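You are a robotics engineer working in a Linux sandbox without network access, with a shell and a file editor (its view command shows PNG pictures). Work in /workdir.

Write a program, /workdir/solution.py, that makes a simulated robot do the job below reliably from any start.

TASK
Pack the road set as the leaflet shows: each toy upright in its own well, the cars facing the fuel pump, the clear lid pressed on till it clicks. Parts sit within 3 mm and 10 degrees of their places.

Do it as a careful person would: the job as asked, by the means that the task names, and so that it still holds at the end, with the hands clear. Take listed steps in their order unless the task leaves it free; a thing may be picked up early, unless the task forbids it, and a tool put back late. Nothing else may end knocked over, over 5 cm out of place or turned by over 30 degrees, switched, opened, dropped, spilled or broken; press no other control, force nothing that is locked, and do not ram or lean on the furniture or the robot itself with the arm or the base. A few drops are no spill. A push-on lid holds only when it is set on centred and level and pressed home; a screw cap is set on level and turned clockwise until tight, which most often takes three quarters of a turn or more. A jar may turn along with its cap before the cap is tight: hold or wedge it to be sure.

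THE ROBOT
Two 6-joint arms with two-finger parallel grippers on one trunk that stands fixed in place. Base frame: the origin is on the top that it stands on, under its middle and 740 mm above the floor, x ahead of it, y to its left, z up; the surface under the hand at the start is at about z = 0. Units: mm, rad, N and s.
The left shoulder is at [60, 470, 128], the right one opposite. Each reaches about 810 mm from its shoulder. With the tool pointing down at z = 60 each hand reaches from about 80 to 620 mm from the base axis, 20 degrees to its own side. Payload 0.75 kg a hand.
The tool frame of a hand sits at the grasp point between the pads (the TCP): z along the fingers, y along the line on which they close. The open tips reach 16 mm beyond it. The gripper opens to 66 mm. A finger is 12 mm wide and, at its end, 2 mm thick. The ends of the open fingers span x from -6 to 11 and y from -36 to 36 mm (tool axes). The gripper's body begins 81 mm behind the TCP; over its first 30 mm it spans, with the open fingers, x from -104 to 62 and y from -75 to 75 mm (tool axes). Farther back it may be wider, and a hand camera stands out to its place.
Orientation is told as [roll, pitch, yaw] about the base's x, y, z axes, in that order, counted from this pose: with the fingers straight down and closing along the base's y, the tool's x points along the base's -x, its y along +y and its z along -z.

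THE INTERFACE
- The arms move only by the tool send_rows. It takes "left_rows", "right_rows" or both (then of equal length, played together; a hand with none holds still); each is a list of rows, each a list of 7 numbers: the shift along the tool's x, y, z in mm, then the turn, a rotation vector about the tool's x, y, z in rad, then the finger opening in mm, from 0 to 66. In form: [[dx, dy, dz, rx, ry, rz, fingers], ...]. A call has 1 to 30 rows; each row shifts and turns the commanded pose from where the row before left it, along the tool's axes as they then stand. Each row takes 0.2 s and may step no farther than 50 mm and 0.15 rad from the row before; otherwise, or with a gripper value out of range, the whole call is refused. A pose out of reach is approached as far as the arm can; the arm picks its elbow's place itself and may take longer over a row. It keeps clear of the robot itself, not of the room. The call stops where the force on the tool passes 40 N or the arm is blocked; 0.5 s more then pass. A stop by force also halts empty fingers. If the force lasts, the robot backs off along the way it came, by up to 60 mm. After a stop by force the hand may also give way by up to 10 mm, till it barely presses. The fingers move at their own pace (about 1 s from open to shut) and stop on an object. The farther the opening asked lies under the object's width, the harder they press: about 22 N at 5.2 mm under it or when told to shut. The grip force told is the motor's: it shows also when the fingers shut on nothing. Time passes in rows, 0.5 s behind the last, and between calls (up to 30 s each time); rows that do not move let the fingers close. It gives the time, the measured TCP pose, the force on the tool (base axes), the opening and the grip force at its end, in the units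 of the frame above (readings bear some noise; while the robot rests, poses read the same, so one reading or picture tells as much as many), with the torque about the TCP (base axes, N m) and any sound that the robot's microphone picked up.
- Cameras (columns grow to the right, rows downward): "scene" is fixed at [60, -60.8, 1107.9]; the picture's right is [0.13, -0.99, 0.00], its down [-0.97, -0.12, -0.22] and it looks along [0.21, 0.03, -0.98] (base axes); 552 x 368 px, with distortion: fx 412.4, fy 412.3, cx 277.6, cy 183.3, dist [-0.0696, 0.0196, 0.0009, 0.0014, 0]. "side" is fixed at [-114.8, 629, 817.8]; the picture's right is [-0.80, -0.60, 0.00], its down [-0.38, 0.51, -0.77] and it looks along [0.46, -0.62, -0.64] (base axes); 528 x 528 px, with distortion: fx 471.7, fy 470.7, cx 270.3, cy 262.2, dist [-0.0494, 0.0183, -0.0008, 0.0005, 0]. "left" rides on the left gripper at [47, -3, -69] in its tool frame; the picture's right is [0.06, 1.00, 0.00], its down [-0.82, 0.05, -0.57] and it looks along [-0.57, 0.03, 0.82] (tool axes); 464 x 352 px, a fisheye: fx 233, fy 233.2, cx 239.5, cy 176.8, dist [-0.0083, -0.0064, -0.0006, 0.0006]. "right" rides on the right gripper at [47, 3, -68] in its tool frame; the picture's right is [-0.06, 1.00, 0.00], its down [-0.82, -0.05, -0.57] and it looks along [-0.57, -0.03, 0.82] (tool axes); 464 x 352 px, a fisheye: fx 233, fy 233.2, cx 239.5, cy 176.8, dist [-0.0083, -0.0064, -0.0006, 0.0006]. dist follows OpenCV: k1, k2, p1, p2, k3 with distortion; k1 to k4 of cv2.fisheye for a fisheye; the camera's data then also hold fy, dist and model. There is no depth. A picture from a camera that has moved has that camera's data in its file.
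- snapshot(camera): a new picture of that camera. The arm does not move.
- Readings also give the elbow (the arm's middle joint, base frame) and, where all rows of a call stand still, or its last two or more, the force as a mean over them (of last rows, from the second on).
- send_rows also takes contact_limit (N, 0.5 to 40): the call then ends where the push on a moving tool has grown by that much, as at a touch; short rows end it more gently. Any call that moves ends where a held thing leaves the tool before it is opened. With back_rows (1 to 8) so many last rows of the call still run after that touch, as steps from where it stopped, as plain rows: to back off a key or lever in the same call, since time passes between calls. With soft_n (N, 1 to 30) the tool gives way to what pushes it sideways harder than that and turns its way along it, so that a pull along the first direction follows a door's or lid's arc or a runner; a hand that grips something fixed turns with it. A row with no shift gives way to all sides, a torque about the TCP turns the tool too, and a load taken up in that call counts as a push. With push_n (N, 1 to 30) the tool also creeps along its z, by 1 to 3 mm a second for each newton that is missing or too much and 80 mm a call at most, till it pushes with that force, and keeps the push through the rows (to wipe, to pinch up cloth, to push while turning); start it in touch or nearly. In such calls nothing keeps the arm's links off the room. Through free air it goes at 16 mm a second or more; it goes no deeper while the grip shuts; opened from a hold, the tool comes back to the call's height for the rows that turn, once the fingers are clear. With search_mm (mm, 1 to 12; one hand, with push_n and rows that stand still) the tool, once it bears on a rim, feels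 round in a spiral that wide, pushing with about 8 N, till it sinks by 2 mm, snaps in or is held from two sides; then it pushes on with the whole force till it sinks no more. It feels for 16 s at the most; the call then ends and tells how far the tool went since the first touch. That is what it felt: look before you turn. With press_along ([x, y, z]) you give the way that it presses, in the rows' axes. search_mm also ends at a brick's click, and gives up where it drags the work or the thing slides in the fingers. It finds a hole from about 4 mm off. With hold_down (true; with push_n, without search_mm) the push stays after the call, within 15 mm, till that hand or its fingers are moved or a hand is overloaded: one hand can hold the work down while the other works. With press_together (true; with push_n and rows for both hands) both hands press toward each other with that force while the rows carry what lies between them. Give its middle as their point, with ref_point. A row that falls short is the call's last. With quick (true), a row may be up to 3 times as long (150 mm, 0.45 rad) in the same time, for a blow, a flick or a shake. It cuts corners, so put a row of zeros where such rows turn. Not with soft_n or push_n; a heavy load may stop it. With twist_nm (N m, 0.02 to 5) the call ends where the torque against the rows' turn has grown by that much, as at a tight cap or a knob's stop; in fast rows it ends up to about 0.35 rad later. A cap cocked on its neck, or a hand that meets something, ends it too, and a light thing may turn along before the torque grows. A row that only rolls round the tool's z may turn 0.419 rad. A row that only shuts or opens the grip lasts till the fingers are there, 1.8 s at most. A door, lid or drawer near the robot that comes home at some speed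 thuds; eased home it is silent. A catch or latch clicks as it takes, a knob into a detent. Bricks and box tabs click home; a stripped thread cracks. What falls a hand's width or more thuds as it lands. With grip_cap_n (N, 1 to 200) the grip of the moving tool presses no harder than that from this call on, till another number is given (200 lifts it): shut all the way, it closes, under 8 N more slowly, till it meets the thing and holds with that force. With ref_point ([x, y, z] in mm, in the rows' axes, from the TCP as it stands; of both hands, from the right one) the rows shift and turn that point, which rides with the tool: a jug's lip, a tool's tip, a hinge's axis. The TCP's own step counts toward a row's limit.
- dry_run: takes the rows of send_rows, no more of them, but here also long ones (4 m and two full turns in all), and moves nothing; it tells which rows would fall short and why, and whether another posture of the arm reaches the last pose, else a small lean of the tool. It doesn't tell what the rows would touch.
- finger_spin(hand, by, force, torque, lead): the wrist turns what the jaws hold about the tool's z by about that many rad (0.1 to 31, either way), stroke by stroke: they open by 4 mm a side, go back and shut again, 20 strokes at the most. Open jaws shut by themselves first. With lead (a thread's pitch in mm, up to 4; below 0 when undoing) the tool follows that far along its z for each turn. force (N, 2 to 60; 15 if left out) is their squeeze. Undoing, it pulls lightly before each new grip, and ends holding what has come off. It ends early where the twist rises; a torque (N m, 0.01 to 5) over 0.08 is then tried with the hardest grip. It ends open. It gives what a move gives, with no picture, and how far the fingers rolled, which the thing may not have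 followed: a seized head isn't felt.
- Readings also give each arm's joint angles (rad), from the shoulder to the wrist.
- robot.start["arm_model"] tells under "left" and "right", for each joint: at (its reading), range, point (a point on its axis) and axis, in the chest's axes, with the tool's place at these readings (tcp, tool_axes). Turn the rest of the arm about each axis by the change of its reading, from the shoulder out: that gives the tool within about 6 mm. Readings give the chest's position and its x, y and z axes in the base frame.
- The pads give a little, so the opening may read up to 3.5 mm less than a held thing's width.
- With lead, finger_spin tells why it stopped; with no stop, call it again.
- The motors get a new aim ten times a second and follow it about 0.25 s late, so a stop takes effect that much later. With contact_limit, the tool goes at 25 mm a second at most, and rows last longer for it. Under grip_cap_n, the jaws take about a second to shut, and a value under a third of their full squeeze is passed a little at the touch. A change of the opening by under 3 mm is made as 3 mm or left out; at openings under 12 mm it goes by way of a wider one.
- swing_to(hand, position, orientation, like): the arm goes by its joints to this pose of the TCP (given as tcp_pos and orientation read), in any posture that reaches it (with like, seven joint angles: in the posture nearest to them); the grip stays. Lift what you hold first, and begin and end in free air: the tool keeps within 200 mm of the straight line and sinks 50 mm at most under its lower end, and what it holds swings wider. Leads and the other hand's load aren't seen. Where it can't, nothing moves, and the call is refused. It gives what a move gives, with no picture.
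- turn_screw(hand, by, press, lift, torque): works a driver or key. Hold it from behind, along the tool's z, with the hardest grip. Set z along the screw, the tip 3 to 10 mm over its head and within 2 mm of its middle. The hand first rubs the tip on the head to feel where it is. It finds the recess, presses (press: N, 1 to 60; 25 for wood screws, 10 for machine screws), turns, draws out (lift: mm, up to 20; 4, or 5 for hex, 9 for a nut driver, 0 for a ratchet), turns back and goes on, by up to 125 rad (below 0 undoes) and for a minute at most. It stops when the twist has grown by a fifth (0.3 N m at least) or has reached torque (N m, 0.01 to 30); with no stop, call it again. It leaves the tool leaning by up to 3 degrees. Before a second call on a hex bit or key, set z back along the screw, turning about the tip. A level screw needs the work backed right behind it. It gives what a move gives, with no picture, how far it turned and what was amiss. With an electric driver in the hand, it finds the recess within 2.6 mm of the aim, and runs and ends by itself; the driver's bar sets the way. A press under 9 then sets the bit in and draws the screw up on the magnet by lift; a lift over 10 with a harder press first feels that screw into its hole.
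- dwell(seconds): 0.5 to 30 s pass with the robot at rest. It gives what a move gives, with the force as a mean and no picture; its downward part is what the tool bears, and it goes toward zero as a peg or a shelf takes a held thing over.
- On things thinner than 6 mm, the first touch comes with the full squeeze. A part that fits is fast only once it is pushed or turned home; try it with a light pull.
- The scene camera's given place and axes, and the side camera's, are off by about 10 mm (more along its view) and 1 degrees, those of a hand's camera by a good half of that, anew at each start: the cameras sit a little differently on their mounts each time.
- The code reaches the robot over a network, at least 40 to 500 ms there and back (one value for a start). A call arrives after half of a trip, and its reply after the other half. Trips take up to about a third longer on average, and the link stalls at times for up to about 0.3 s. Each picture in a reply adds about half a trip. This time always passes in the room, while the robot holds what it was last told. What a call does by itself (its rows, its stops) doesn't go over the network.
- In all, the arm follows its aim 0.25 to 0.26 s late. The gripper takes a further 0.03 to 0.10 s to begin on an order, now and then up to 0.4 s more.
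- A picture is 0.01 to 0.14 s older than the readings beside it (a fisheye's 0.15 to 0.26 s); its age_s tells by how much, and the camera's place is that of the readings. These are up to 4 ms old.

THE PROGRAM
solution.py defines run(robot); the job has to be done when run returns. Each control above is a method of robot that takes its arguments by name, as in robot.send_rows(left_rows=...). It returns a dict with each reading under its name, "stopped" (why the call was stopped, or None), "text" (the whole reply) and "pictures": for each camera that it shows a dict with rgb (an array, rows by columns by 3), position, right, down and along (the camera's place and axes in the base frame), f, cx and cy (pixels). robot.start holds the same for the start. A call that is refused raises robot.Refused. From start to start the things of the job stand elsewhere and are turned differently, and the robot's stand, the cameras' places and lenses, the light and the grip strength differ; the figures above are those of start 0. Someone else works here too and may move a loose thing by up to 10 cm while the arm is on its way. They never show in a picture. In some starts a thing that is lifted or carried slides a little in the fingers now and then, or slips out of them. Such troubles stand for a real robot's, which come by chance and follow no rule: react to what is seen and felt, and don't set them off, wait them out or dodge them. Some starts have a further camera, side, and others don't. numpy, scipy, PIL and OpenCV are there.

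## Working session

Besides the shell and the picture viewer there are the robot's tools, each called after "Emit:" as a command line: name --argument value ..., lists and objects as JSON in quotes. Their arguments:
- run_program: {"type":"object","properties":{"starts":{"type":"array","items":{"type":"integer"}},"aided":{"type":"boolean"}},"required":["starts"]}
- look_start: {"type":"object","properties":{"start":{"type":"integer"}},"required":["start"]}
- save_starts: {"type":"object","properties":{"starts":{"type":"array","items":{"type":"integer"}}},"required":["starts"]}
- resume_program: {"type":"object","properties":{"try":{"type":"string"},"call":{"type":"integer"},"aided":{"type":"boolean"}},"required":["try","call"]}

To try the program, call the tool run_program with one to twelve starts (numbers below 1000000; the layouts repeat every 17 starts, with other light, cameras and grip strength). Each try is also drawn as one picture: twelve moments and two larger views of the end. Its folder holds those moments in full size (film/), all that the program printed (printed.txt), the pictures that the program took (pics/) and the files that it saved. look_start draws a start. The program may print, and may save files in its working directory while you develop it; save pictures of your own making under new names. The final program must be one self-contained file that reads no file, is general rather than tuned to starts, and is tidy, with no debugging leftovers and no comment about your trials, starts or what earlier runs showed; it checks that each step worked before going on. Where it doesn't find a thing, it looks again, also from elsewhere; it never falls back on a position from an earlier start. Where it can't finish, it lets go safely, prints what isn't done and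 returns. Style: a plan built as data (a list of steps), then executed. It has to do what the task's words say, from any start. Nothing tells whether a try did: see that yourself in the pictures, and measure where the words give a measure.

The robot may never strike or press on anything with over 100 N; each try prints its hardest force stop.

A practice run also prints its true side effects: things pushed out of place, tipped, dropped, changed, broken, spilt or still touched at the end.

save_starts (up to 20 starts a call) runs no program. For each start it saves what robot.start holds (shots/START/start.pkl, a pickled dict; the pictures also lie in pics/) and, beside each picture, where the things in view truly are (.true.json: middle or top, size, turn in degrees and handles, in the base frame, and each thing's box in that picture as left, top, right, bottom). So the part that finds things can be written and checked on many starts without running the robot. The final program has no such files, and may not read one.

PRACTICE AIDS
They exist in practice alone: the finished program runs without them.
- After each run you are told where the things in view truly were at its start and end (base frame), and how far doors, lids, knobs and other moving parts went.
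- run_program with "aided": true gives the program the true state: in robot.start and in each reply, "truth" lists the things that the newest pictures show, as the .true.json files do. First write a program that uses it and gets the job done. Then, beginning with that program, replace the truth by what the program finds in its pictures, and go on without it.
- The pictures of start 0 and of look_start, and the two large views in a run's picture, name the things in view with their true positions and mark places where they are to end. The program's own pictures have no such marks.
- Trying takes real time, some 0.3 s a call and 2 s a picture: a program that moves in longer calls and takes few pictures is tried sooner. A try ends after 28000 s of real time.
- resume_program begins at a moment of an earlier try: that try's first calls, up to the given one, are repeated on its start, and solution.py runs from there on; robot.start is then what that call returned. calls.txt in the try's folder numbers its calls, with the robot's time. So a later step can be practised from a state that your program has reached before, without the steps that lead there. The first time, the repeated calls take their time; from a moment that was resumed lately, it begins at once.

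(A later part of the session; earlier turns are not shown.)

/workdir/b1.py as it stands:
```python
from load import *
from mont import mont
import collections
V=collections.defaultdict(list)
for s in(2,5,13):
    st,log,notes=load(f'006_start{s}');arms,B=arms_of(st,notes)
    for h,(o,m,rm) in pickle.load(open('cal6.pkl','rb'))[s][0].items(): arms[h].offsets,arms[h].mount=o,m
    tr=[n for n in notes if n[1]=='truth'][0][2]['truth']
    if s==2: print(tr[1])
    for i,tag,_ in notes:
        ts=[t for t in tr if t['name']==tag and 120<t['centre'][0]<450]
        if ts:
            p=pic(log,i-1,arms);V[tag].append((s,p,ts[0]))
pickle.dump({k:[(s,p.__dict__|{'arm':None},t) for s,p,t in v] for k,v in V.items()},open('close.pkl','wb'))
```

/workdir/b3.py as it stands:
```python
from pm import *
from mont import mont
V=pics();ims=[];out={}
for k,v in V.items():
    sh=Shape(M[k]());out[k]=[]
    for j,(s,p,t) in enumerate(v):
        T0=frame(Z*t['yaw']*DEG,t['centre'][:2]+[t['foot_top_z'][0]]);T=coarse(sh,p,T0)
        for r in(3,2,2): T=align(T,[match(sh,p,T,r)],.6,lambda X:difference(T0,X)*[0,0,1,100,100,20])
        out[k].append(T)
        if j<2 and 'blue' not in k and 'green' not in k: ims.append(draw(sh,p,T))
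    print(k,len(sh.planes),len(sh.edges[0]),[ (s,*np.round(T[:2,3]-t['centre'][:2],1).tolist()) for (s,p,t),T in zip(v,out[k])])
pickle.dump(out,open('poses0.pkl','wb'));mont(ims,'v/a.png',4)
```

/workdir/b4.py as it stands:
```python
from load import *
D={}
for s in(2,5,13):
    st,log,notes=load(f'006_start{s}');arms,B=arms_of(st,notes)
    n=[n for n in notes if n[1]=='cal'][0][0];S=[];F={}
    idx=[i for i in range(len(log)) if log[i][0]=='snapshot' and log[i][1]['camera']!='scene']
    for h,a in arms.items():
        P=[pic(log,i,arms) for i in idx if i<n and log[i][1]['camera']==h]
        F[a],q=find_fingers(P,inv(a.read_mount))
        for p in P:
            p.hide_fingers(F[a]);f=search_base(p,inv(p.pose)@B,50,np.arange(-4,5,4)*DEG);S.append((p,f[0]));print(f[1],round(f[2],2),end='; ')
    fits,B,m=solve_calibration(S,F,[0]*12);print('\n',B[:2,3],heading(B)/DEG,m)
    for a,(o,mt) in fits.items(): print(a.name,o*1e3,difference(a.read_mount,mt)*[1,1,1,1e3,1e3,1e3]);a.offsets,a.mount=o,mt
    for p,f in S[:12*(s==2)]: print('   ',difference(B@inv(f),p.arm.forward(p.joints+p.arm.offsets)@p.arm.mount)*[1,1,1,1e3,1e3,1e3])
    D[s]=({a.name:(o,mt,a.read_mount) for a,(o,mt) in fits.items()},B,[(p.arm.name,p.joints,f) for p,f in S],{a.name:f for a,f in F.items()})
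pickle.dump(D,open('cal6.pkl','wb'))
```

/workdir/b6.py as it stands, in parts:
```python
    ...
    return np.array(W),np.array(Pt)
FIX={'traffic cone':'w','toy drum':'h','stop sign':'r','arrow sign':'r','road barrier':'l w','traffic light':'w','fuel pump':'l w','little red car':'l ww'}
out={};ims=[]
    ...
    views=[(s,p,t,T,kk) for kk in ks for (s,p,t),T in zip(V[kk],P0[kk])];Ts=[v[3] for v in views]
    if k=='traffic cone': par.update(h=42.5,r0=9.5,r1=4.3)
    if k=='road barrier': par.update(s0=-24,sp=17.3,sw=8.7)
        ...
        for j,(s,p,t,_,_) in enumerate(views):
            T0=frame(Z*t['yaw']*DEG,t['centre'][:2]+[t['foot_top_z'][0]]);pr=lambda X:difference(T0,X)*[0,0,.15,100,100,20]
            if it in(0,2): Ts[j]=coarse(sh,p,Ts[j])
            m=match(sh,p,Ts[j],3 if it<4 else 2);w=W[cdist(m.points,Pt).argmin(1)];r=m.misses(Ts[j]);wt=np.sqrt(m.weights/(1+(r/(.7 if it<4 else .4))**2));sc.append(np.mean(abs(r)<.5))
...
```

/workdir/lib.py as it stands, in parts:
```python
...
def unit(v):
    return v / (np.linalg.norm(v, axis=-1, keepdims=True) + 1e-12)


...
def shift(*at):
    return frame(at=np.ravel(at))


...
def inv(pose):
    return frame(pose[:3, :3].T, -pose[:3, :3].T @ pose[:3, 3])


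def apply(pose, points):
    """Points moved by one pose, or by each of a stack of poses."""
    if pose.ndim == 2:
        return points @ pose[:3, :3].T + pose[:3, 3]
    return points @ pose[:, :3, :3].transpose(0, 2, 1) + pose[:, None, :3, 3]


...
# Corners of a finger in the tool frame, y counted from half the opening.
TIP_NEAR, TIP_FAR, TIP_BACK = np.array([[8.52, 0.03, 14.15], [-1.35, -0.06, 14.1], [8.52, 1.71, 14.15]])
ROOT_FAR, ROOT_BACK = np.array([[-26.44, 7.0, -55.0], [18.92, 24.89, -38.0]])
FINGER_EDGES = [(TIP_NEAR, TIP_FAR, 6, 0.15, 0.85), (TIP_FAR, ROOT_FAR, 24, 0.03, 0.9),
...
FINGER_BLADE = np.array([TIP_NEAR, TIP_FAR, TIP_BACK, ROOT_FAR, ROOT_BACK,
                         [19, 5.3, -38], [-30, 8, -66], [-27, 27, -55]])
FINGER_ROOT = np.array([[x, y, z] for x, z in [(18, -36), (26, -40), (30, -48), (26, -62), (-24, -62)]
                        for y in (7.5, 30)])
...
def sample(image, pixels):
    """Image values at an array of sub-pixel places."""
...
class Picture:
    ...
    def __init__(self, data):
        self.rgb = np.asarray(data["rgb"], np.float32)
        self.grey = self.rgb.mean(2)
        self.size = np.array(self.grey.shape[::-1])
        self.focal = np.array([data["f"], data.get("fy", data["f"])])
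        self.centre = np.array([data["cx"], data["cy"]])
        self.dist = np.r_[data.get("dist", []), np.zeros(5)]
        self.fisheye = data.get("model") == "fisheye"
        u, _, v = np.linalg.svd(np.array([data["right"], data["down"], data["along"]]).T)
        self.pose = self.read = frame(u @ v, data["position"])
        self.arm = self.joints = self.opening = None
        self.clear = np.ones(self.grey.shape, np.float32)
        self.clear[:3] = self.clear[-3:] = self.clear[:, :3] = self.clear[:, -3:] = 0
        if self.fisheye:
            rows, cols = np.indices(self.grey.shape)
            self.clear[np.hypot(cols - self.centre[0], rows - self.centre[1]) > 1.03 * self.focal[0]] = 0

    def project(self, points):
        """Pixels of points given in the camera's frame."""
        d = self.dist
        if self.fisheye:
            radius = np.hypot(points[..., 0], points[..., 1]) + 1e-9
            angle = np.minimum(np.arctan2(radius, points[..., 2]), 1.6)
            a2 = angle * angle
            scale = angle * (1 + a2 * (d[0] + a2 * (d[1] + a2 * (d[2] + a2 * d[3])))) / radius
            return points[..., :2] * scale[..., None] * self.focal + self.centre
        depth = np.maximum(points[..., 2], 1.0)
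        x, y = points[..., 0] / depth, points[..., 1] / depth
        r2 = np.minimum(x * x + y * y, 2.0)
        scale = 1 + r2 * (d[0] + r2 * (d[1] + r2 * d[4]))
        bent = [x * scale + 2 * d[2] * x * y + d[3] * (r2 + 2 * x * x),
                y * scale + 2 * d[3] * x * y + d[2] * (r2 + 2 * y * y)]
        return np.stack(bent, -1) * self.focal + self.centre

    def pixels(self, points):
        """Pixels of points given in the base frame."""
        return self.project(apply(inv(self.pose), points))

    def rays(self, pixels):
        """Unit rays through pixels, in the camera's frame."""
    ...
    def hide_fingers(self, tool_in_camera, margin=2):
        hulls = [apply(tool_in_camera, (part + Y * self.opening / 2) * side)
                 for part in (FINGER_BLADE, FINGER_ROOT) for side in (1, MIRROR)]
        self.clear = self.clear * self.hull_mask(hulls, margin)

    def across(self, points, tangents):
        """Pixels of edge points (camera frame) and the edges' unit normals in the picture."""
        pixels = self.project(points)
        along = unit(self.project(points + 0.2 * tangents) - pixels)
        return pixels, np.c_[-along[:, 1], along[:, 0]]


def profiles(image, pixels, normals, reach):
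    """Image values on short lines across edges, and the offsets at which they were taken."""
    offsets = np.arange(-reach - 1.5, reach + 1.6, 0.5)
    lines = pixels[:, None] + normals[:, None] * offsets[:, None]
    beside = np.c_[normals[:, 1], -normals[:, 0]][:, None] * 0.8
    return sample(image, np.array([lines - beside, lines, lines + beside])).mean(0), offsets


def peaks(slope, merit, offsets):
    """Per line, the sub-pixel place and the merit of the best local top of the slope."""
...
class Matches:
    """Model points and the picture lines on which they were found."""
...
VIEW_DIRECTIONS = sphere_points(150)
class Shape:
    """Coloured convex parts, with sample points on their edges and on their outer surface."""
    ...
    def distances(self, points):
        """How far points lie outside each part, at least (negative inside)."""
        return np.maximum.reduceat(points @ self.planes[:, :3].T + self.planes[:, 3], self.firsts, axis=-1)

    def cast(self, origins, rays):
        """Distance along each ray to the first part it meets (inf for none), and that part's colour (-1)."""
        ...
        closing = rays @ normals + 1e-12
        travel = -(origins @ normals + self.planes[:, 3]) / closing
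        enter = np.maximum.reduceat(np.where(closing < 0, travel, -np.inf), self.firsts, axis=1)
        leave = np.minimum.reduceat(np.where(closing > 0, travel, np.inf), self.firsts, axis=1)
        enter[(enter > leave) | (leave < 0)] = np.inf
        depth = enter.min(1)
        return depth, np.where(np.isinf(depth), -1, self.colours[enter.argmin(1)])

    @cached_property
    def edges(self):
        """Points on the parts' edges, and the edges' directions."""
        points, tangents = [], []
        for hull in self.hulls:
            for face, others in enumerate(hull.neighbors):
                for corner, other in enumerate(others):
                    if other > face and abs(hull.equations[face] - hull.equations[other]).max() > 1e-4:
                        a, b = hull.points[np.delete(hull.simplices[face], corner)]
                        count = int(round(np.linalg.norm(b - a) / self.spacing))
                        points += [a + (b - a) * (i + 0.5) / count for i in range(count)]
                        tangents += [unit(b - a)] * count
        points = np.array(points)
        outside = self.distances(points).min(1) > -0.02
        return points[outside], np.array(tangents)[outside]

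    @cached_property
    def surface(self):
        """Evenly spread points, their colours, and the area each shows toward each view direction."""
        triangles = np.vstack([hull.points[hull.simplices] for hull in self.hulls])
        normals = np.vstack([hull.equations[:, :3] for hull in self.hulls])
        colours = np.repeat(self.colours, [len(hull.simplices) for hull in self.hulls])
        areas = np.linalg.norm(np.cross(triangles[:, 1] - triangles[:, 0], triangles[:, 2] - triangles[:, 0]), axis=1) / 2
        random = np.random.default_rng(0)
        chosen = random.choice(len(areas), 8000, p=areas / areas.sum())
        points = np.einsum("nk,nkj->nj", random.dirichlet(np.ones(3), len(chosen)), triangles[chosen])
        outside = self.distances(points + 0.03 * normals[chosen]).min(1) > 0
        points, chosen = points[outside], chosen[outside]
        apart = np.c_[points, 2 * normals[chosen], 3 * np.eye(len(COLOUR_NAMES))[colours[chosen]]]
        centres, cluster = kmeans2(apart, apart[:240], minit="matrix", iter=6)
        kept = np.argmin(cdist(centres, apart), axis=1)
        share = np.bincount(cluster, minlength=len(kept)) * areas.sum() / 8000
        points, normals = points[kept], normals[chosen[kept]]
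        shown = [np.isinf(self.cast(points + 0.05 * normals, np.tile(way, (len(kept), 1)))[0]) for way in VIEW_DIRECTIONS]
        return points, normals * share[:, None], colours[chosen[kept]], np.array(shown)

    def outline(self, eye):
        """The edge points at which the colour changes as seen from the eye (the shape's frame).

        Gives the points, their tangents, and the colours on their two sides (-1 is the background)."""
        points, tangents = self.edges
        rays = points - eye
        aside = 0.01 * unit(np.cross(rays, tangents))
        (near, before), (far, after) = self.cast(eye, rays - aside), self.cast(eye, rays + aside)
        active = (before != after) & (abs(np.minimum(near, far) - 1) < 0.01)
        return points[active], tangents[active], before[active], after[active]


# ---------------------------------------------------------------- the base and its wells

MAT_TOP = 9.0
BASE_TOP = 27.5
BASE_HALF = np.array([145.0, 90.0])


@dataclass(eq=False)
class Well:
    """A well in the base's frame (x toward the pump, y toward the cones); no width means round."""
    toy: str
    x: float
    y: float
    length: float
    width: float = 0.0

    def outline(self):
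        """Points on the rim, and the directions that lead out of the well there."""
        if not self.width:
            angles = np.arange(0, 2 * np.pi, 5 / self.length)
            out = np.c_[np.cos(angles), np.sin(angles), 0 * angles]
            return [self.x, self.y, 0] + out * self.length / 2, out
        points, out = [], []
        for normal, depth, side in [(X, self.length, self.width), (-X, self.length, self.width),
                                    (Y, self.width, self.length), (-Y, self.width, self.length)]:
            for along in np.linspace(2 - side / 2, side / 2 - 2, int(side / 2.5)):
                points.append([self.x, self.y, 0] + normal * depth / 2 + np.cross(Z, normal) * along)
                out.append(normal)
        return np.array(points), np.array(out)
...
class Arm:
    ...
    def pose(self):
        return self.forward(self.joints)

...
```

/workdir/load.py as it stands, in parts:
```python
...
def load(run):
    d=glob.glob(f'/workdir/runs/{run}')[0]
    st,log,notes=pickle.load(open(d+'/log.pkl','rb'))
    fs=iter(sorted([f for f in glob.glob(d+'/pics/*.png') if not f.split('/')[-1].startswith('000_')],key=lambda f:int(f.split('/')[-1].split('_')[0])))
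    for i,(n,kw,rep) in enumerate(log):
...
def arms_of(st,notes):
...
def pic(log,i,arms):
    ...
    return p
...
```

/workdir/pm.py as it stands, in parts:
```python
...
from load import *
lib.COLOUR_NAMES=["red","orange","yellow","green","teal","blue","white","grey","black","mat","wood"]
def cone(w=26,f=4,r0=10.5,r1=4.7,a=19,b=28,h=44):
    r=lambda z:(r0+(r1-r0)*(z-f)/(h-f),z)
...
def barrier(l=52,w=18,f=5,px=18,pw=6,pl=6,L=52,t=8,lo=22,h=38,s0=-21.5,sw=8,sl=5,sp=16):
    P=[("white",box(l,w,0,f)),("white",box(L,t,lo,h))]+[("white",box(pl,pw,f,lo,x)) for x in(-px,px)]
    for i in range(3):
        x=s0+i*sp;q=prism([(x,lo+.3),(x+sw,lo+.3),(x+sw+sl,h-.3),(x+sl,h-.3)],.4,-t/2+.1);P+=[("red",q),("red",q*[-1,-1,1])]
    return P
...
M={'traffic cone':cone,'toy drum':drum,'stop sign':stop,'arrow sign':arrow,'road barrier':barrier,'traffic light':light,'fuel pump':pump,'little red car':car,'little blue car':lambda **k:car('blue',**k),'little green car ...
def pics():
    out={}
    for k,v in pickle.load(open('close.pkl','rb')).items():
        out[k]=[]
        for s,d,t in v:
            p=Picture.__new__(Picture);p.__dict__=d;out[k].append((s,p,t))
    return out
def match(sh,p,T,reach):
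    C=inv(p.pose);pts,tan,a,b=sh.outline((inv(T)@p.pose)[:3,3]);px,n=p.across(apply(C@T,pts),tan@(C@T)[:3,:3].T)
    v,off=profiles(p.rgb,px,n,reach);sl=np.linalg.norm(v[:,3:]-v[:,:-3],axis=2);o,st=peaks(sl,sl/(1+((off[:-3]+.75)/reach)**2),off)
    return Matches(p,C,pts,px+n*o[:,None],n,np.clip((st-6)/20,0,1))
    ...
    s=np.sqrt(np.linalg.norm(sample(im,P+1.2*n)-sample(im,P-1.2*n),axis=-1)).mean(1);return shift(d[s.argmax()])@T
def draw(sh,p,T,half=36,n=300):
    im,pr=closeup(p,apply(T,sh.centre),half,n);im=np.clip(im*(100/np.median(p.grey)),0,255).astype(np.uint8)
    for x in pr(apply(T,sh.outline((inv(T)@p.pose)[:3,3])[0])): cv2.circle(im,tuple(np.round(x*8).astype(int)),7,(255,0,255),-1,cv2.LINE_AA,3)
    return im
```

View /workdir/v/a.png

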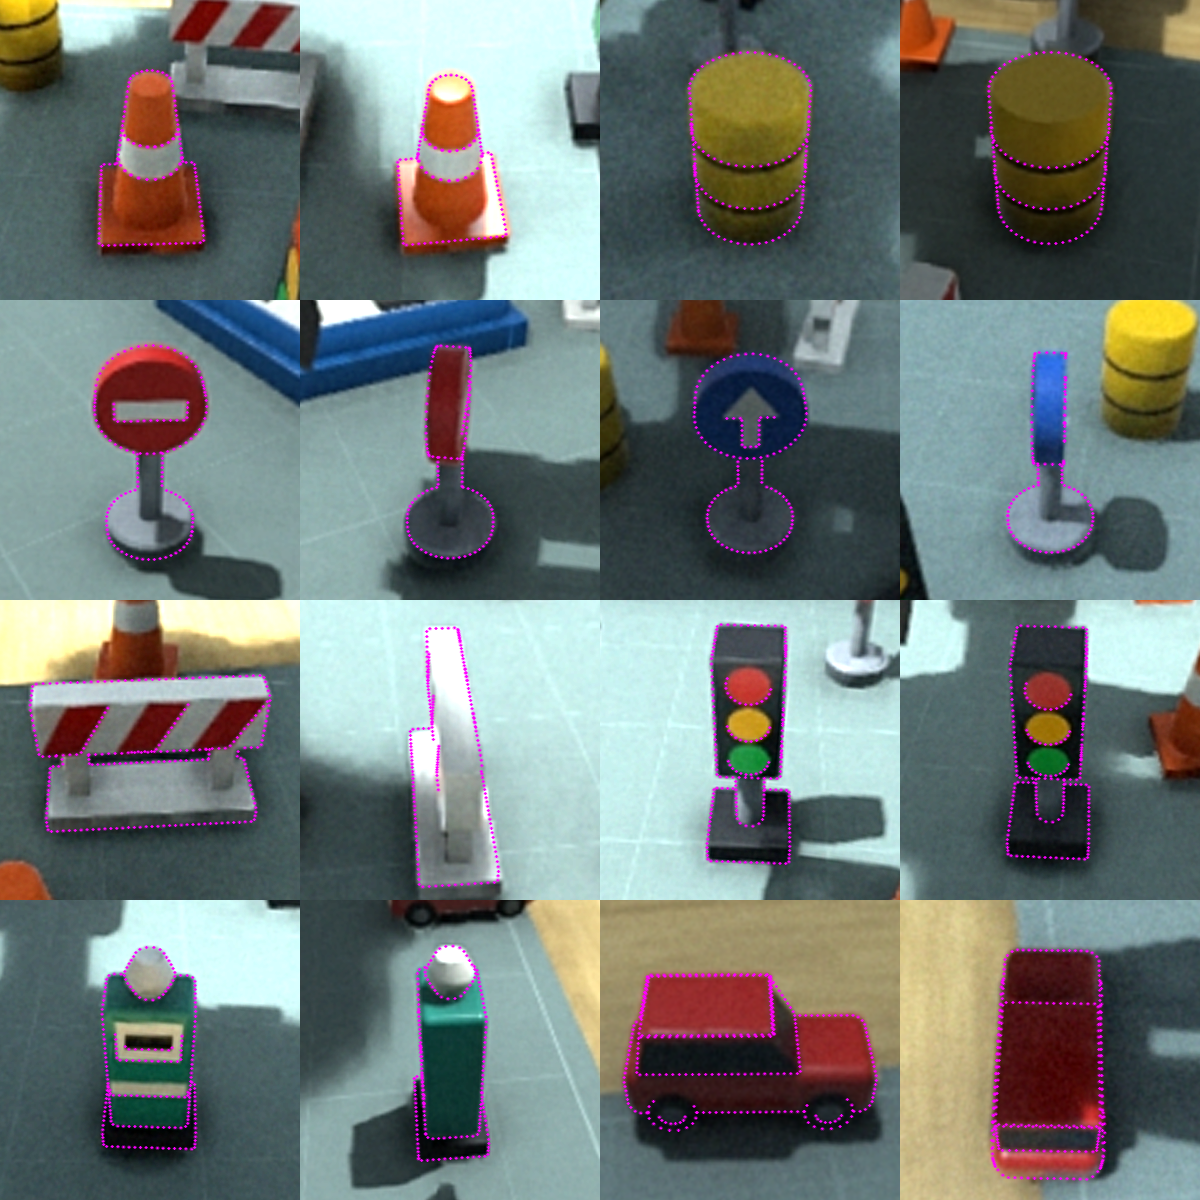

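```bash
cd /workdir; python - <<'E'
s=open('src/20_pictures.py').read()
s=s.replace("[[8.52, 0.03, 14.15], [-1.35, -0.06, 14.1], [8.52, 1.71, 14.15]]","[[8.52, 0.03, 16.05], [-1.35, -0.06, 16.0], [8.52, 1.71, 16.05]]")
s=s.replace("[[-26.44, 7.0, -55.0], [18.92, 24.89, -38.0]]","[[-26.44, 7.0, -53.1], [18.92, 24.89, -36.1]]")
s=s.replace("[19, 5.3, -38], [-30, 8, -66], [-27, 27, -55]","[19, 5.3, -36], [-30, 8, -64], [-27, 27, -53]").replace("[(18, -36), (26, -40), (30, -48), (26, -62), (-24, -62)]","[(18, -34), (26, -38), (30, -46), (26, -60), (-24, -60)]")
open('src/20_pictures.py','w').write(s)
s=open('src/30_base.py').read().replace("BASE_TOP = 27.5","BASE_TOP = 25.6");open('src/30_base.py','w').write(s)
E
./build.sh lib.py; python b4.py | grep -v '^    '; python b1.py > /dev/null
cat > b7.py <<'E'
from pm import *
import collections
V=pics();D=pickle.load(open('dims.pkl','rb'));C=collections.defaultdict(list)
for k,(par,views) in D.items():
  for s,i,kk,t,T,_,sc in views:
    if sc<.65: continue
    p=[p for ss,p,_ in V[kk] if ss==s and p.index==i][0];sh=Shape(M[kk](**par));c=p.project(apply(T,sh.centre)).astype(int)
    g=np.stack(np.meshgrid(np.arange(c[0]-55,c[0]+55),np.arange(max(c[1]-55,0),c[1]+55)),-1);I=inv(T)
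    lab=sh.cast(I[:3,3],p.rays(g.reshape(-1,2).astype(float))@I[:3,:3].T)[1].reshape(g.shape[:2]);rgb=cv2.GaussianBlur(p.rgb,(0,0),.7)[g[...,1],g[...,0]]
    for l in np.unique(lab[lab>=0]): C[s,lib.COLOUR_NAMES[l]].append(rgb[cv2.erode((lab==l).astype(np.uint8),np.ones((4,4)))>0])
for s in(2,5,13):
    st,log,notes=load(f'006_start{s}');arms,B=arms_of(st,notes)
    for h,(o,m,rm) in pickle.load(open('cal6.pkl','rb'))[s][0].items(): arms[h].offsets,arms[h].mount=o,m
    B=pickle.load(open('cal6.pkl','rb'))[s][1];rng=np.random.default_rng(0)
    for i in [i for i in range(len(log)) if log[i][0]=='snapshot' and log[i][1]['camera']=='right']:
        p=pic(log,i,arms);p.hide_fingers(inv(p.arm.mount),5);im=cv2.GaussianBlur(p.rgb,(0,0),.7)
        for n,P in [('base',apply(B,np.c_[rng.uniform(-130,130,200),rng.choice([-26,26],200),np.zeros(200)])),('mat',np.c_[rng.uniform(200,330,200),rng.uniform(-200,-150,200),np.full(200,9)]),('wood',np.c_[rng.uniform(110,160,200),rng.uniform(-380,-270,200),np.zeros(200)]),('rim',apply(B,np.c_[rng.uniform(-130,130,200),rng.choice([-86,86],200),np.full(200,2)]))]:
            px=p.pixels(P);ok=(sample(p.clear,px)>.99)&(np.linalg.norm(P-p.pose[:3,3],axis=1)<330);C[s,n].append(sample(im,px[ok]))
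C={k:np.vstack(v) for k,v in C.items()};pickle.dump(C,open('col.pkl','wb'))
for n in lib.COLOUR_NAMES+['base','rim']:
    for s in(2,5,13):
        if (s,n) in C and len(C[s,n]):
            w=C[s,'base'];w=np.median(w[w.sum(1)>np.percentile(w.sum(1),75)],0);x=C[s,n]/w;b=x.max(1);o=np.argsort(b);q=lambda a,c:np.median(x[o[int(a*len(o)):int(c*len(o))+1]],0)
            print(f'{n:7s}{s:3d}',len(x),q(.03,.15),q(.4,.6),q(.85,.97),w.round() if n=='base' else'')
E
python b7.py
```

```text
490 1.0; 612 1.0; 646 0.99; 509 1.0; 606 1.0; 598 0.99; 398 1.0; 497 1.0; 613 0.99; 489 1.0; 488 1.0; 569 0.99; 
 [354.56  20.54] -90.57599826920152 [0.95 0.53 0.54 0.66 0.67 0.51 1.41 0.95 0.8  0.35 0.46 0.58]
right [-25.77  -5.31  -4.13  63.99  24.74 -45.86] [-2.59 -1.41 -6.36 12.48 -2.64  0.37]
left [-10.86  -5.06   7.71  17.06 -24.57  16.06] [ -3.93   2.52   0.53  -8.93  -8.34 -11.26]
381 1.0; 579 1.0; 650 0.99; 426 0.99; 364 1.0; 511 0.98; 452 1.0; 575 1.0; 544 1.0; 533 1.0; 350 1.0; 612 0.99; 
 [356.82  16.37] -90.63156897783303 [0.74 0.64 0.38 0.71 0.53 0.33 0.59 0.41 0.44 0.42 0.23 0.37]
right [ -6.85   4.29  -7.23 -16.55  22.09 -17.66] [-4.41  6.47  3.48 -2.61  1.34 -4.39]
left [ -7.69   2.87  -8.    -7.14 -29.78 -11.44] [-6.86  7.32  9.79  3.11  7.12  0.54]
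326 0.99; 495 0.96; 581 0.94; 414 0.96; 376 0.95; 367 0.88; 556 0.99; 374 0.93; 640 0.98; 567 0.98; 491 1.0; 486 0.97; 
 [357.57  89.11] -8.847450915225428 [0.79 0.53 0.45 0.53 0.7  0.63 0.61 0.48 0.3  0.55 0.43 0.41]
right [  8.99  -3.96  -6.17  -5.82  -1.48 -18.65] [  2.06  -3.3    3.34 -16.68   1.45   0.88]
left [-7.58 -3.18  0.01 28.33  3.43  1.99] [10.21 -3.46  5.91  0.79  3.31  3.14]
red      2 5409 [0.28 0.1  0.1 ] [0.37 0.08 0.08] [0.93 0.31 0.31] 
red      5 2577 [0.27 0.06 0.06] [0.4  0.11 0.11] [0.65 0.2  0.2 ] 
red     13 3925 [0.26 0.07 0.07] [0.31 0.11 0.11] [0.82 0.22 0.21] 
orange   2 4875 [0.26 0.09 0.03] [0.39 0.15 0.05] [0.92 0.42 0.15] 
yellow   2 6081 [0.16 0.13 0.03] [0.42 0.34 0.12] [1.02 0.82 0.1 ] 
yellow   5 3590 [0.2  0.17 0.06] [0.47 0.36 0.09] [0.95 0.77 0.2 ] 
yellow  13 4107 [0.21 0.17 0.05] [0.42 0.35 0.14] [1.04 0.83 0.13] 
green    2 359 [0.05 0.26 0.11] [0.08 0.28 0.15] [0.08 0.34 0.16] 
green    5 252 [0.05 0.32 0.14] [0.09 0.37 0.17] [0.07 0.41 0.17] 
green   13 1010 [0.21 0.3  0.14] [0.21 0.48 0.24] [0.16 0.64 0.27] 
teal     2 4500 [0.04 0.18 0.15] [0.05 0.22 0.2 ] [0.22 0.5  0.48] 
teal     5 1853 [0.08 0.23 0.23] [0.11 0.32 0.3 ] [0.3  0.55 0.51] 
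teal    13 2586 [0.06 0.21 0.18] [0.1  0.29 0.27] [0.25 0.47 0.43] 
blue     2 2777 [0.07 0.12 0.21] [0.11 0.22 0.44] [0.14 0.39 0.85] 
blue     5 1256 [0.05 0.14 0.28] [0.07 0.16 0.31] [0.22 0.41 0.79] 
white    2 9403 [0.24 0.24 0.24] [0.4 0.4 0.4] [0.95 0.95 0.96] 
white    5 716 [0.37 0.38 0.37] [0.48 0.49 0.51] [0.83 0.83 0.83] 
white   13 10601 [0.3  0.31 0.31] [0.46 0.47 0.49] [1.12 1.13 1.14] 
grey     2 2012 [0.12 0.14 0.16] [0.21 0.23 0.25] [0.53 0.56 0.61] 
grey     5 3484 [0.16 0.18 0.2 ] [0.26 0.29 0.32] [0.56 0.59 0.64] 
grey    13 41 [0.17 0.2  0.22] [0.19 0.22 0.24] [0.29 0.28 0.25] 
black    2 12649 [0.04 0.05 0.05] [0.14 0.15 0.18] [0.94 0.28 0.28] 
black    5 5302 [0.07 0.08 0.09] [0.11 0.12 0.14] [0.27 0.28 0.3 ] 
black   13 7035 [0.08 0.11 0.12] [0.3  0.07 0.07] [0.92 0.24 0.23] 
mat      2 2866 [0.18 0.22 0.23] [0.52 0.6  0.61] [0.59 0.68 0.69] 
mat      5 2104 [0.25 0.3  0.32] [0.54 0.62 0.64] [0.58 0.67 0.68] 
mat     13 2611 [0.2  0.25 0.26] [0.55 0.63 0.64] [0.6  0.69 0.71] 
wood     2 1449 [0.25 0.19 0.17] [0.91 0.79 0.56] [0.99 0.86 0.62] 
wood     5 698 [0.83 0.71 0.5 ] [0.9  0.78 0.56] [0.95 0.83 0.6 ] 
wood    13 1283 [0.29 0.16 0.17] [0.91 0.79 0.57] [1.   0.87 0.61] 
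base     2 1384 [0.4  0.41 0.42] [0.9 0.9 0.9] [1.01 1.01 1.01] [148. 155. 151.]
base     5 1048 [0.47 0.48 0.49] [0.92 0.92 0.92] [1.01 1.01 1.01] [179. 196. 198.]
base    13 908 [0.42 0.43 0.44] [0.9 0.9 0.9] [1.03 1.03 1.03] [171. 182. 184.]
rim      2 1386 [0.07 0.14 0.23] [0.17 0.29 0.47] [0.26 0.43 0.63] 
rim      5 728 [0.07 0.19 0.31] [0.24 0.36 0.51] [0.23 0.42 0.66] 
rim     13 984 [0.08 0.19 0.3 ] [0.11 0.3  0.53] [0.2  0.39 0.6 ] 
```

```bash
cd /workdir
cat > src/22_colours.py <<'E'
# ---------------------------------------------------------------- colours

# Each colour in full light relative to the base's white, its deepest shade, and how much it strays.
COLOURS = {
    "red": ((0.85, 0.23, 0.23), 0.22, 0.060), "orange": ((0.92, 0.38, 0.13), 0.22, 0.060),
    "yellow": ((1.00, 0.80, 0.17), 0.15, 0.075), "green": ((0.17, 0.64, 0.28), 0.25, 0.085),
    "teal": ((0.17, 0.55, 0.51), 0.25, 0.085), "blue": ((0.18, 0.39, 0.82), 0.22, 0.075),
    "white": ((1.05, 1.06, 1.07), 0.24, 0.025), "grey": ((0.55, 0.59, 0.64), 0.22, 0.030),
    "black": ((0.20, 0.21, 0.24), 0.10, 0.080), "mat": ((0.58, 0.68, 0.70), 0.30, 0.025),
    "wood": ((0.97, 0.84, 0.60), 0.22, 0.040),
}
COLOUR_NAMES = list(COLOURS)
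MAT, WOOD = COLOUR_NAMES.index("mat"), COLOUR_NAMES.index("wood")


def colour_evidence(rgb, white):
    """Per pixel and colour, from -1 to 1: how much better that colour explains it than any other."""
    shades = cv2.GaussianBlur(rgb / white.astype(np.float32), (0, 0), 0.7)
    squares = (shades * shades).sum(2)
    likely = np.empty((len(COLOURS),) + squares.shape, np.float32)
    for layer, (lit, deepest, stray) in zip(likely, COLOURS.values()):
        lit = np.array(lit, np.float32)
        along = shades @ (lit / (lit @ lit))
        shade = np.clip(along, deepest, 1.15)
        miss = np.maximum(squares - (2 * along - shade) * shade * (lit @ lit), 0)
        layer[:] = 1 / (1 + miss / (0.012 + stray * np.sqrt(squares / 2)) ** 2 / 4) ** 3
    rival = np.maximum(likely[[MAT, WOOD]].max(0), 0.3 * likely.max(0)) + 0.01
    return np.ascontiguousarray(np.moveaxis((likely - rival) / (likely + rival), 0, 2))


E
python - <<'E'
s=open('src/25_shapes.py').read()
old=s[s.index("    @cached_property\n    def edges"):s.index("    @cached_property\n    def surface")]
new='''    @cached_property
    def edges(self):
        """Points on the parts' edges, the edges' directions, and the normals of the faces beside them."""
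        found = []
        for hull in self.hulls:
            for face, corner in np.argwhere(hull.neighbors > np.arange(len(hull.neighbors))[:, None]):
                normals = hull.equations[[face, hull.neighbors[face, corner]], :3]
                a, b = hull.points[np.delete(hull.simplices[face], corner)]
                count = int(round(np.linalg.norm(b - a) / self.spacing)) * (normals[0] @ normals[1] < 0.9999)
                found += [[a + (b - a) * (i + 0.5) / count, unit(b - a), *normals] for i in range(count)]
        found = np.array(found)
        return found[self.distances(found[:, 0]).min(1) > -0.01]

'''
s=s.replace(old,new).replace("points + 0.03 * normals[chosen]","points + 0.005 * normals[chosen]")
old=s[s.index("    def outline"):]
new='''    def outline(self, eye):
        """The edge points that show from the eye (in the shape's frame): borders of colours and creases.

        Gives the points, their tangents, and the colours on their two sides (-1 is the background)."""
        points, tangents, first, second = self.edges.transpose(1, 0, 2)
        rays = points - eye
        aside = 0.05 * unit(np.cross(rays, tangents))
        (near, before), (far, after) = self.cast(eye, rays - aside), self.cast(eye, rays + aside)
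        facing = np.maximum((unit(rays) * first).sum(1), (unit(rays) * second).sum(1))
        crease = (facing < -0.15) & ((first * second).sum(1) < 0.3) & (abs(first[:, 2] - second[:, 2]) > 0.7)
        active = ((before != after) | crease) & (abs(np.minimum(near, far) - 1) < 0.01)
        return points[active], tangents[active], before[active], after[active]

    def match(self, picture, pose, reach, mask):
        """Find the outline in a picture, up to reach pixels from where the pose puts it."""
        to_camera = inv(picture.pose)
        seen = to_camera @ pose
        points, tangents, before, after = self.outline(inv(seen)[:3, 3])
        pixels, normals = picture.across(apply(seen, points), tangents @ seen[:3, :3].T)
        free = (sample(mask, pixels + normals) > 0.99) & (sample(mask, pixels - normals) > 0.99)
        points, pixels, normals, before, after = points[free], pixels[free], normals[free], before[free], after[free]
        values, offsets = profiles(picture.rgb / picture.white.astype(np.float32), pixels, normals, reach)
        slope = np.linalg.norm(values[:, 3:] - values[:, :-3], axis=2)
        middles = offsets[:-3] + 0.75
        agreement = np.zeros(slope.shape)
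        for colours, sign in ((before, -1.3), (after, 1.3)):
            inside, outside = (picture.evidence_at(pixels[:, None] + normals[:, None] * (middles + way)[:, None], colours[:, None])
                               for way in (sign, -sign))
            agreement += (inside - outside) * ((colours >= 0) & (before != after))[:, None]
        merit = np.sqrt(slope) * np.clip(0.4 + agreement, 0.03, 1.5) / (1 + (middles / reach) ** 2)
        found, merit = peaks(slope, merit, offsets)
        return Matches(picture, to_camera, points, pixels + normals * found[:, None], normals, np.clip(merit * 5 - 0.2, 0, 1))

    def score(self, poses, views):
        """For a stack of poses: the area (mm2) whose colours the views confirm, and the area they show."""
        points, areas, colours, shown = self.surface
        confirmed, visible = np.zeros((2, len(poses)))
        for picture, mask in views:
            seen = inv(picture.pose) @ poses
            eye = -unit(np.einsum("nij,ni->nj", seen[:, :3, :3], seen[:, :3, 3]))
            pixels = picture.project(apply(seen.astype(np.float32), points.astype(np.float32)))
            weights = np.maximum(eye @ areas.T, 0) * shown[(eye @ VIEW_DIRECTIONS.T).argmax(1)] * sample(mask, pixels)
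            confirmed += (weights * picture.evidence_at(pixels, colours)).sum(1)
            visible += weights.sum(1)
        return confirmed, visible


'''
s=s.replace(old,new)
open('src/25_shapes.py','w').write(s)
s=open('src/20_pictures.py').read()
s=s.replace("""        self.focal = np.array([data["f"], data.get("fy", data["f"])])
        self.centre = np.array([data["cx"], data["cy"]])
        self.dist = np.r_[data.get("dist", []), np.zeros(5)]
""","""        self.focal = np.array([data["f"], data.get("fy", data["f"])], np.float32)
        self.centre = np.array([data["cx"], data["cy"]], np.float32)
        self.dist = np.r_[data.get("dist", []), np.zeros(5)].tolist()
""").replace("self.arm = self.joints = self.opening = None","self.arm = self.joints = self.opening = self.white = None")
s=s.replace('''    def project(self, points):''','''    @cached_property
    def evidence(self):
        return colour_evidence(self.rgb, self.white)

    def evidence_at(self, pixels, colours):
        cols, rows = (np.clip(pixels[..., i] + 0.5, 0, self.size[i] - 1).astype(int) for i in (0, 1))
        return self.evidence[rows, cols, colours]

    def project(self, points):''')
open('src/20_pictures.py','w').write(s)
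s=open('src/30_base.py').read()
s+='''def base_white(sightings):
    """A camera's colour for the base's white top in full light, from (picture, base in camera) pairs."""
    spots = np.array([[x, y, 0] for x in range(-130, 131, 5) for y in (-26, 26)])
    colours = []
    for picture, seen in sightings:
        pixels = picture.project(apply(seen, spots))
        colours.append(sample(cv2.blur(picture.rgb, (3, 3)), pixels[sample(picture.clear, pixels) > 0.99]))
    colours = np.vstack(colours)
    return np.median(colours[colours.sum(1) >= np.percentile(colours.sum(1), 75)], axis=0)


'''
open('src/30_base.py','w').write(s)
s=open('pm.py').read()
s=s.replace('lib.COLOUR_NAMES=["red","orange","yellow","green","teal","blue","white","grey","black","mat","wood"]\n','')
s=s.replace("t+.2","t+.04").replace("r+.2","r+.02").replace("s+.2","s+.04").replace("W+.2","W+.04").replace("W+.4","W+.07").replace("ww+.2","ww+.04").replace(".4,-t/2+.1",".4,-t/2+.18")
s=s.replace("out[k].append((s,p,t))","p.white=np.array({2:[148,155,151.],5:[179,196,198.],13:[171,182,184.]}[s]);p.hide_fingers(inv(pickle.load(open('cal6.pkl','rb'))[s][0]['right'][1]));out[k].append((s,p,t))")
s=s[:s.index("def match")]+"""def match(sh,p,T,reach): return sh.match(p,T,reach,p.clear)
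def coarse(sh,p,T):
    g=np.arange(-8,8.1,.7);Ts=np.array([shift(x,y,0)@T for x in g for y in g]);return Ts[sh.score(Ts,[(p,p.clear)])[0].argmax()]
"""+s[s.index("def draw"):]
open('pm.py','w').write(s)
s=open('b6.py').read()
s=s.replace("FIX={'traffic cone':'w','toy drum':'h','stop sign':'r','arrow sign':'r','road barrier':'l w','traffic light':'w','fuel pump':'l w','little red car':'l ww'}","FIX={'traffic cone':'w h','toy drum':'h','stop sign':'r z','arrow sign':'r z','road barrier':'l w h','traffic light':'w h','fuel pump':'l w top','little red car':'l ww h'}")
s=s.replace("par.update(h=42.5,r0=9.5,r1=4.3)","par.update(r0=10,r1=4.5)").replace("if it in(0,2): Ts","if it==0: Ts").replace("[0,0,.15,100,100,20]","[0,0,.5,100,100,20]")
open('b6.py','w').write(s)
E
./build.sh lib.py; python b1.py >/dev/null; python b3.py; python b6.py
```

```text
traffic cone 84 4 [(2, 2.0, 1.0), (2, -2.2, 3.8), (2, -7.9, 1.0), (2, -2.0, -4.5), (13, 7.9, 7.9), (13, -7.6, 5.1), (13, 8.1, 8.0), (13, 7.9, 5.3)]
stop sign 72 4 [(2, -2.0, 0.3), (2, 0.6, -0.6), (2, 0.2, 3.7), (2, -3.9, 3.0), (5, -0.2, -4.9), (5, -0.8, -2.3), (5, 2.8, -5.5)]
road barrier 60 4 [(2, -2.1, 0.4), (2, -2.4, 3.3), (2, -8.7, 2.7), (2, -2.8, -0.3), (13, 4.4, -0.9), (13, 0.8, 3.0), (13, -1.6, 2.3), (13, -0.2, -0.4)]
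toy drum 78 4 [(2, -2.9, 4.5), (2, -2.7, -1.2), (2, -0.7, 0.5), (5, -1.0, -5.9), (5, 1.9, -4.5), (5, 0.8, -3.0), (5, 0.3, -5.0), (13, -1.4, 2.4), (13, 1.3, -1.1), (13, 3.4, 1.1), (13, 1.6, 5.1)]
traffic light 110 4 [(2, -3.6, 1.7), (2, -2.0, -1.1), (2, 0.2, 0.9), (2, -1.8, 3.2), (5, -2.3, -3.1), (5, -1.8, -4.4), (5, -0.2, -4.4), (5, -0.4, -3.1)]
little red car 94 4 [(2, -4.5, 2.0), (2, -2.4, -1.4), (13, 1.4, 2.5), (13, -2.2, 1.7), (13, 0.9, -1.1), (13, 4.9, -1.3)]
little blue car 94 4 [(2, -2.8, 2.0), (2, 0.5, -0.7), (2, 1.2, 1.2), (2, -0.3, 4.2)]
fuel pump 76 4 [(2, -1.3, 2.9), (2, -3.9, 2.2), (2, -1.4, -0.6), (2, 1.4, 0.8), (5, 2.1, -1.7), (5, 0.0, -0.8), (5, -1.3, -1.1), (13, -1.8, 2.2), (13, 2.8, -1.9), (13, 2.3, 2.1)]
arrow sign 77 4 [(5, -0.4, -6.1), (5, 2.4, -4.6), (5, -1.3, -1.6)]
little green car 94 4 [(13, -1.5, 3.0)]
traffic cone w=26.0, f=3.3, r0=10.3, r1=4.3, a=19.3, b=28.9, h=44.0 [0.61 0.61 0.68 0.7  0.38 0.44 0.43 0.49]
   dz [-0.7 -0.4 -1.7  0.  -0.8  0.3  0.5  0. ]
toy drum r=12.8, a=11.2, b=24.5, t=2.0, h=38.0 [0.67 0.49 0.53 0.52 0.57 0.53 0.34 0.54 0.52 0.33 0.58]
   dz [ 0.8 -0.4 -0.2 -1.  -1.  -1.4  0.3  1.  -0.5  1.4  0.4]
stop sign rf=11.5, f=5.8, rp=3.0, r=12.5, t=6.6, z=42.5, bl=16.2, bh=5.2 [0.29 0.77 0.49 0.78 0.66 0.81 0.67]
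   dz [-0.2  1.  -1.2  2.2  0.3  0.8  0.7]
arrow sign rf=11.6, f=5.5, rp=2.9, r=12.5, t=6.6, z=42.5, a=3.8, lo=-8.6, m=0.0, b=6.6, hi=8.6 [0.61 0.77 0.79]
   dz [0.1 1.  0.1]
road barrier l=52.0, w=18.0, f=5.5, px=18.1, pw=7.0, pl=5.8, L=52.1, t=7.9, lo=22.6, h=38.0, s0=-25.6, sw=9.0, sl=7.5, sp=17.5 [0.78 0.84 0.48 0.87 0.64 0.77 0.88 0.85]
   dz [0.9 1.5 0.5 1.2 2.6 0.6 1.4 1.1]
traffic light w=21.0, f=6.1, rp=3.6, s=14.8, lo=27.2, h=59.0, r=4.7, z0=32.8, dz=10.1 [0.85 0.81 0.83 0.93 0.88 0.86 0.91 0.84]
   dz [ 1.4  0.1 -0.   0.7 -0.6 -0.9 -0.4 -0.8]
fuel pump l=24.0, w=18.0, f=6.1, L=19.8, W=13.6, h=45.6, g=5.5, g0=3.1, top=55.0, pw=14.5, p0=30.8, p1=42.4, dw=10.4, d0=34.5, d1=38.8, sw=18.5, s0=18.4, s1=23.3 [0.73 0.86 0.72 0.79 0.52 0.82 0.7  0.66 0.5  0.75]
   dz [ 0.6  1.   0.9 -0.2 -0.5  0.5  0.7  1.5 -0.5 -0.4]
little red car l=58.0, w=23.7, b0=3.6, b1=17.0, cw=21.1, r0=-25.7, r1=-23.9, f0=11.4, f1=4.7, c1=28.7, h=29.0, rw=22.1, wx=18.5, wr=6.0, ww=26.0, hub=3.3, bv=2.0 [0.75 0.78 0.56 0.78 0.7  0.48 0.69 0.77 0.4  0.85 0.79]
   dz [ 0.5 -0.8 -1.5 -0.5 -1.9 -1.8  0.8 -0.2 -1.1 -1.1 -2.2]
```

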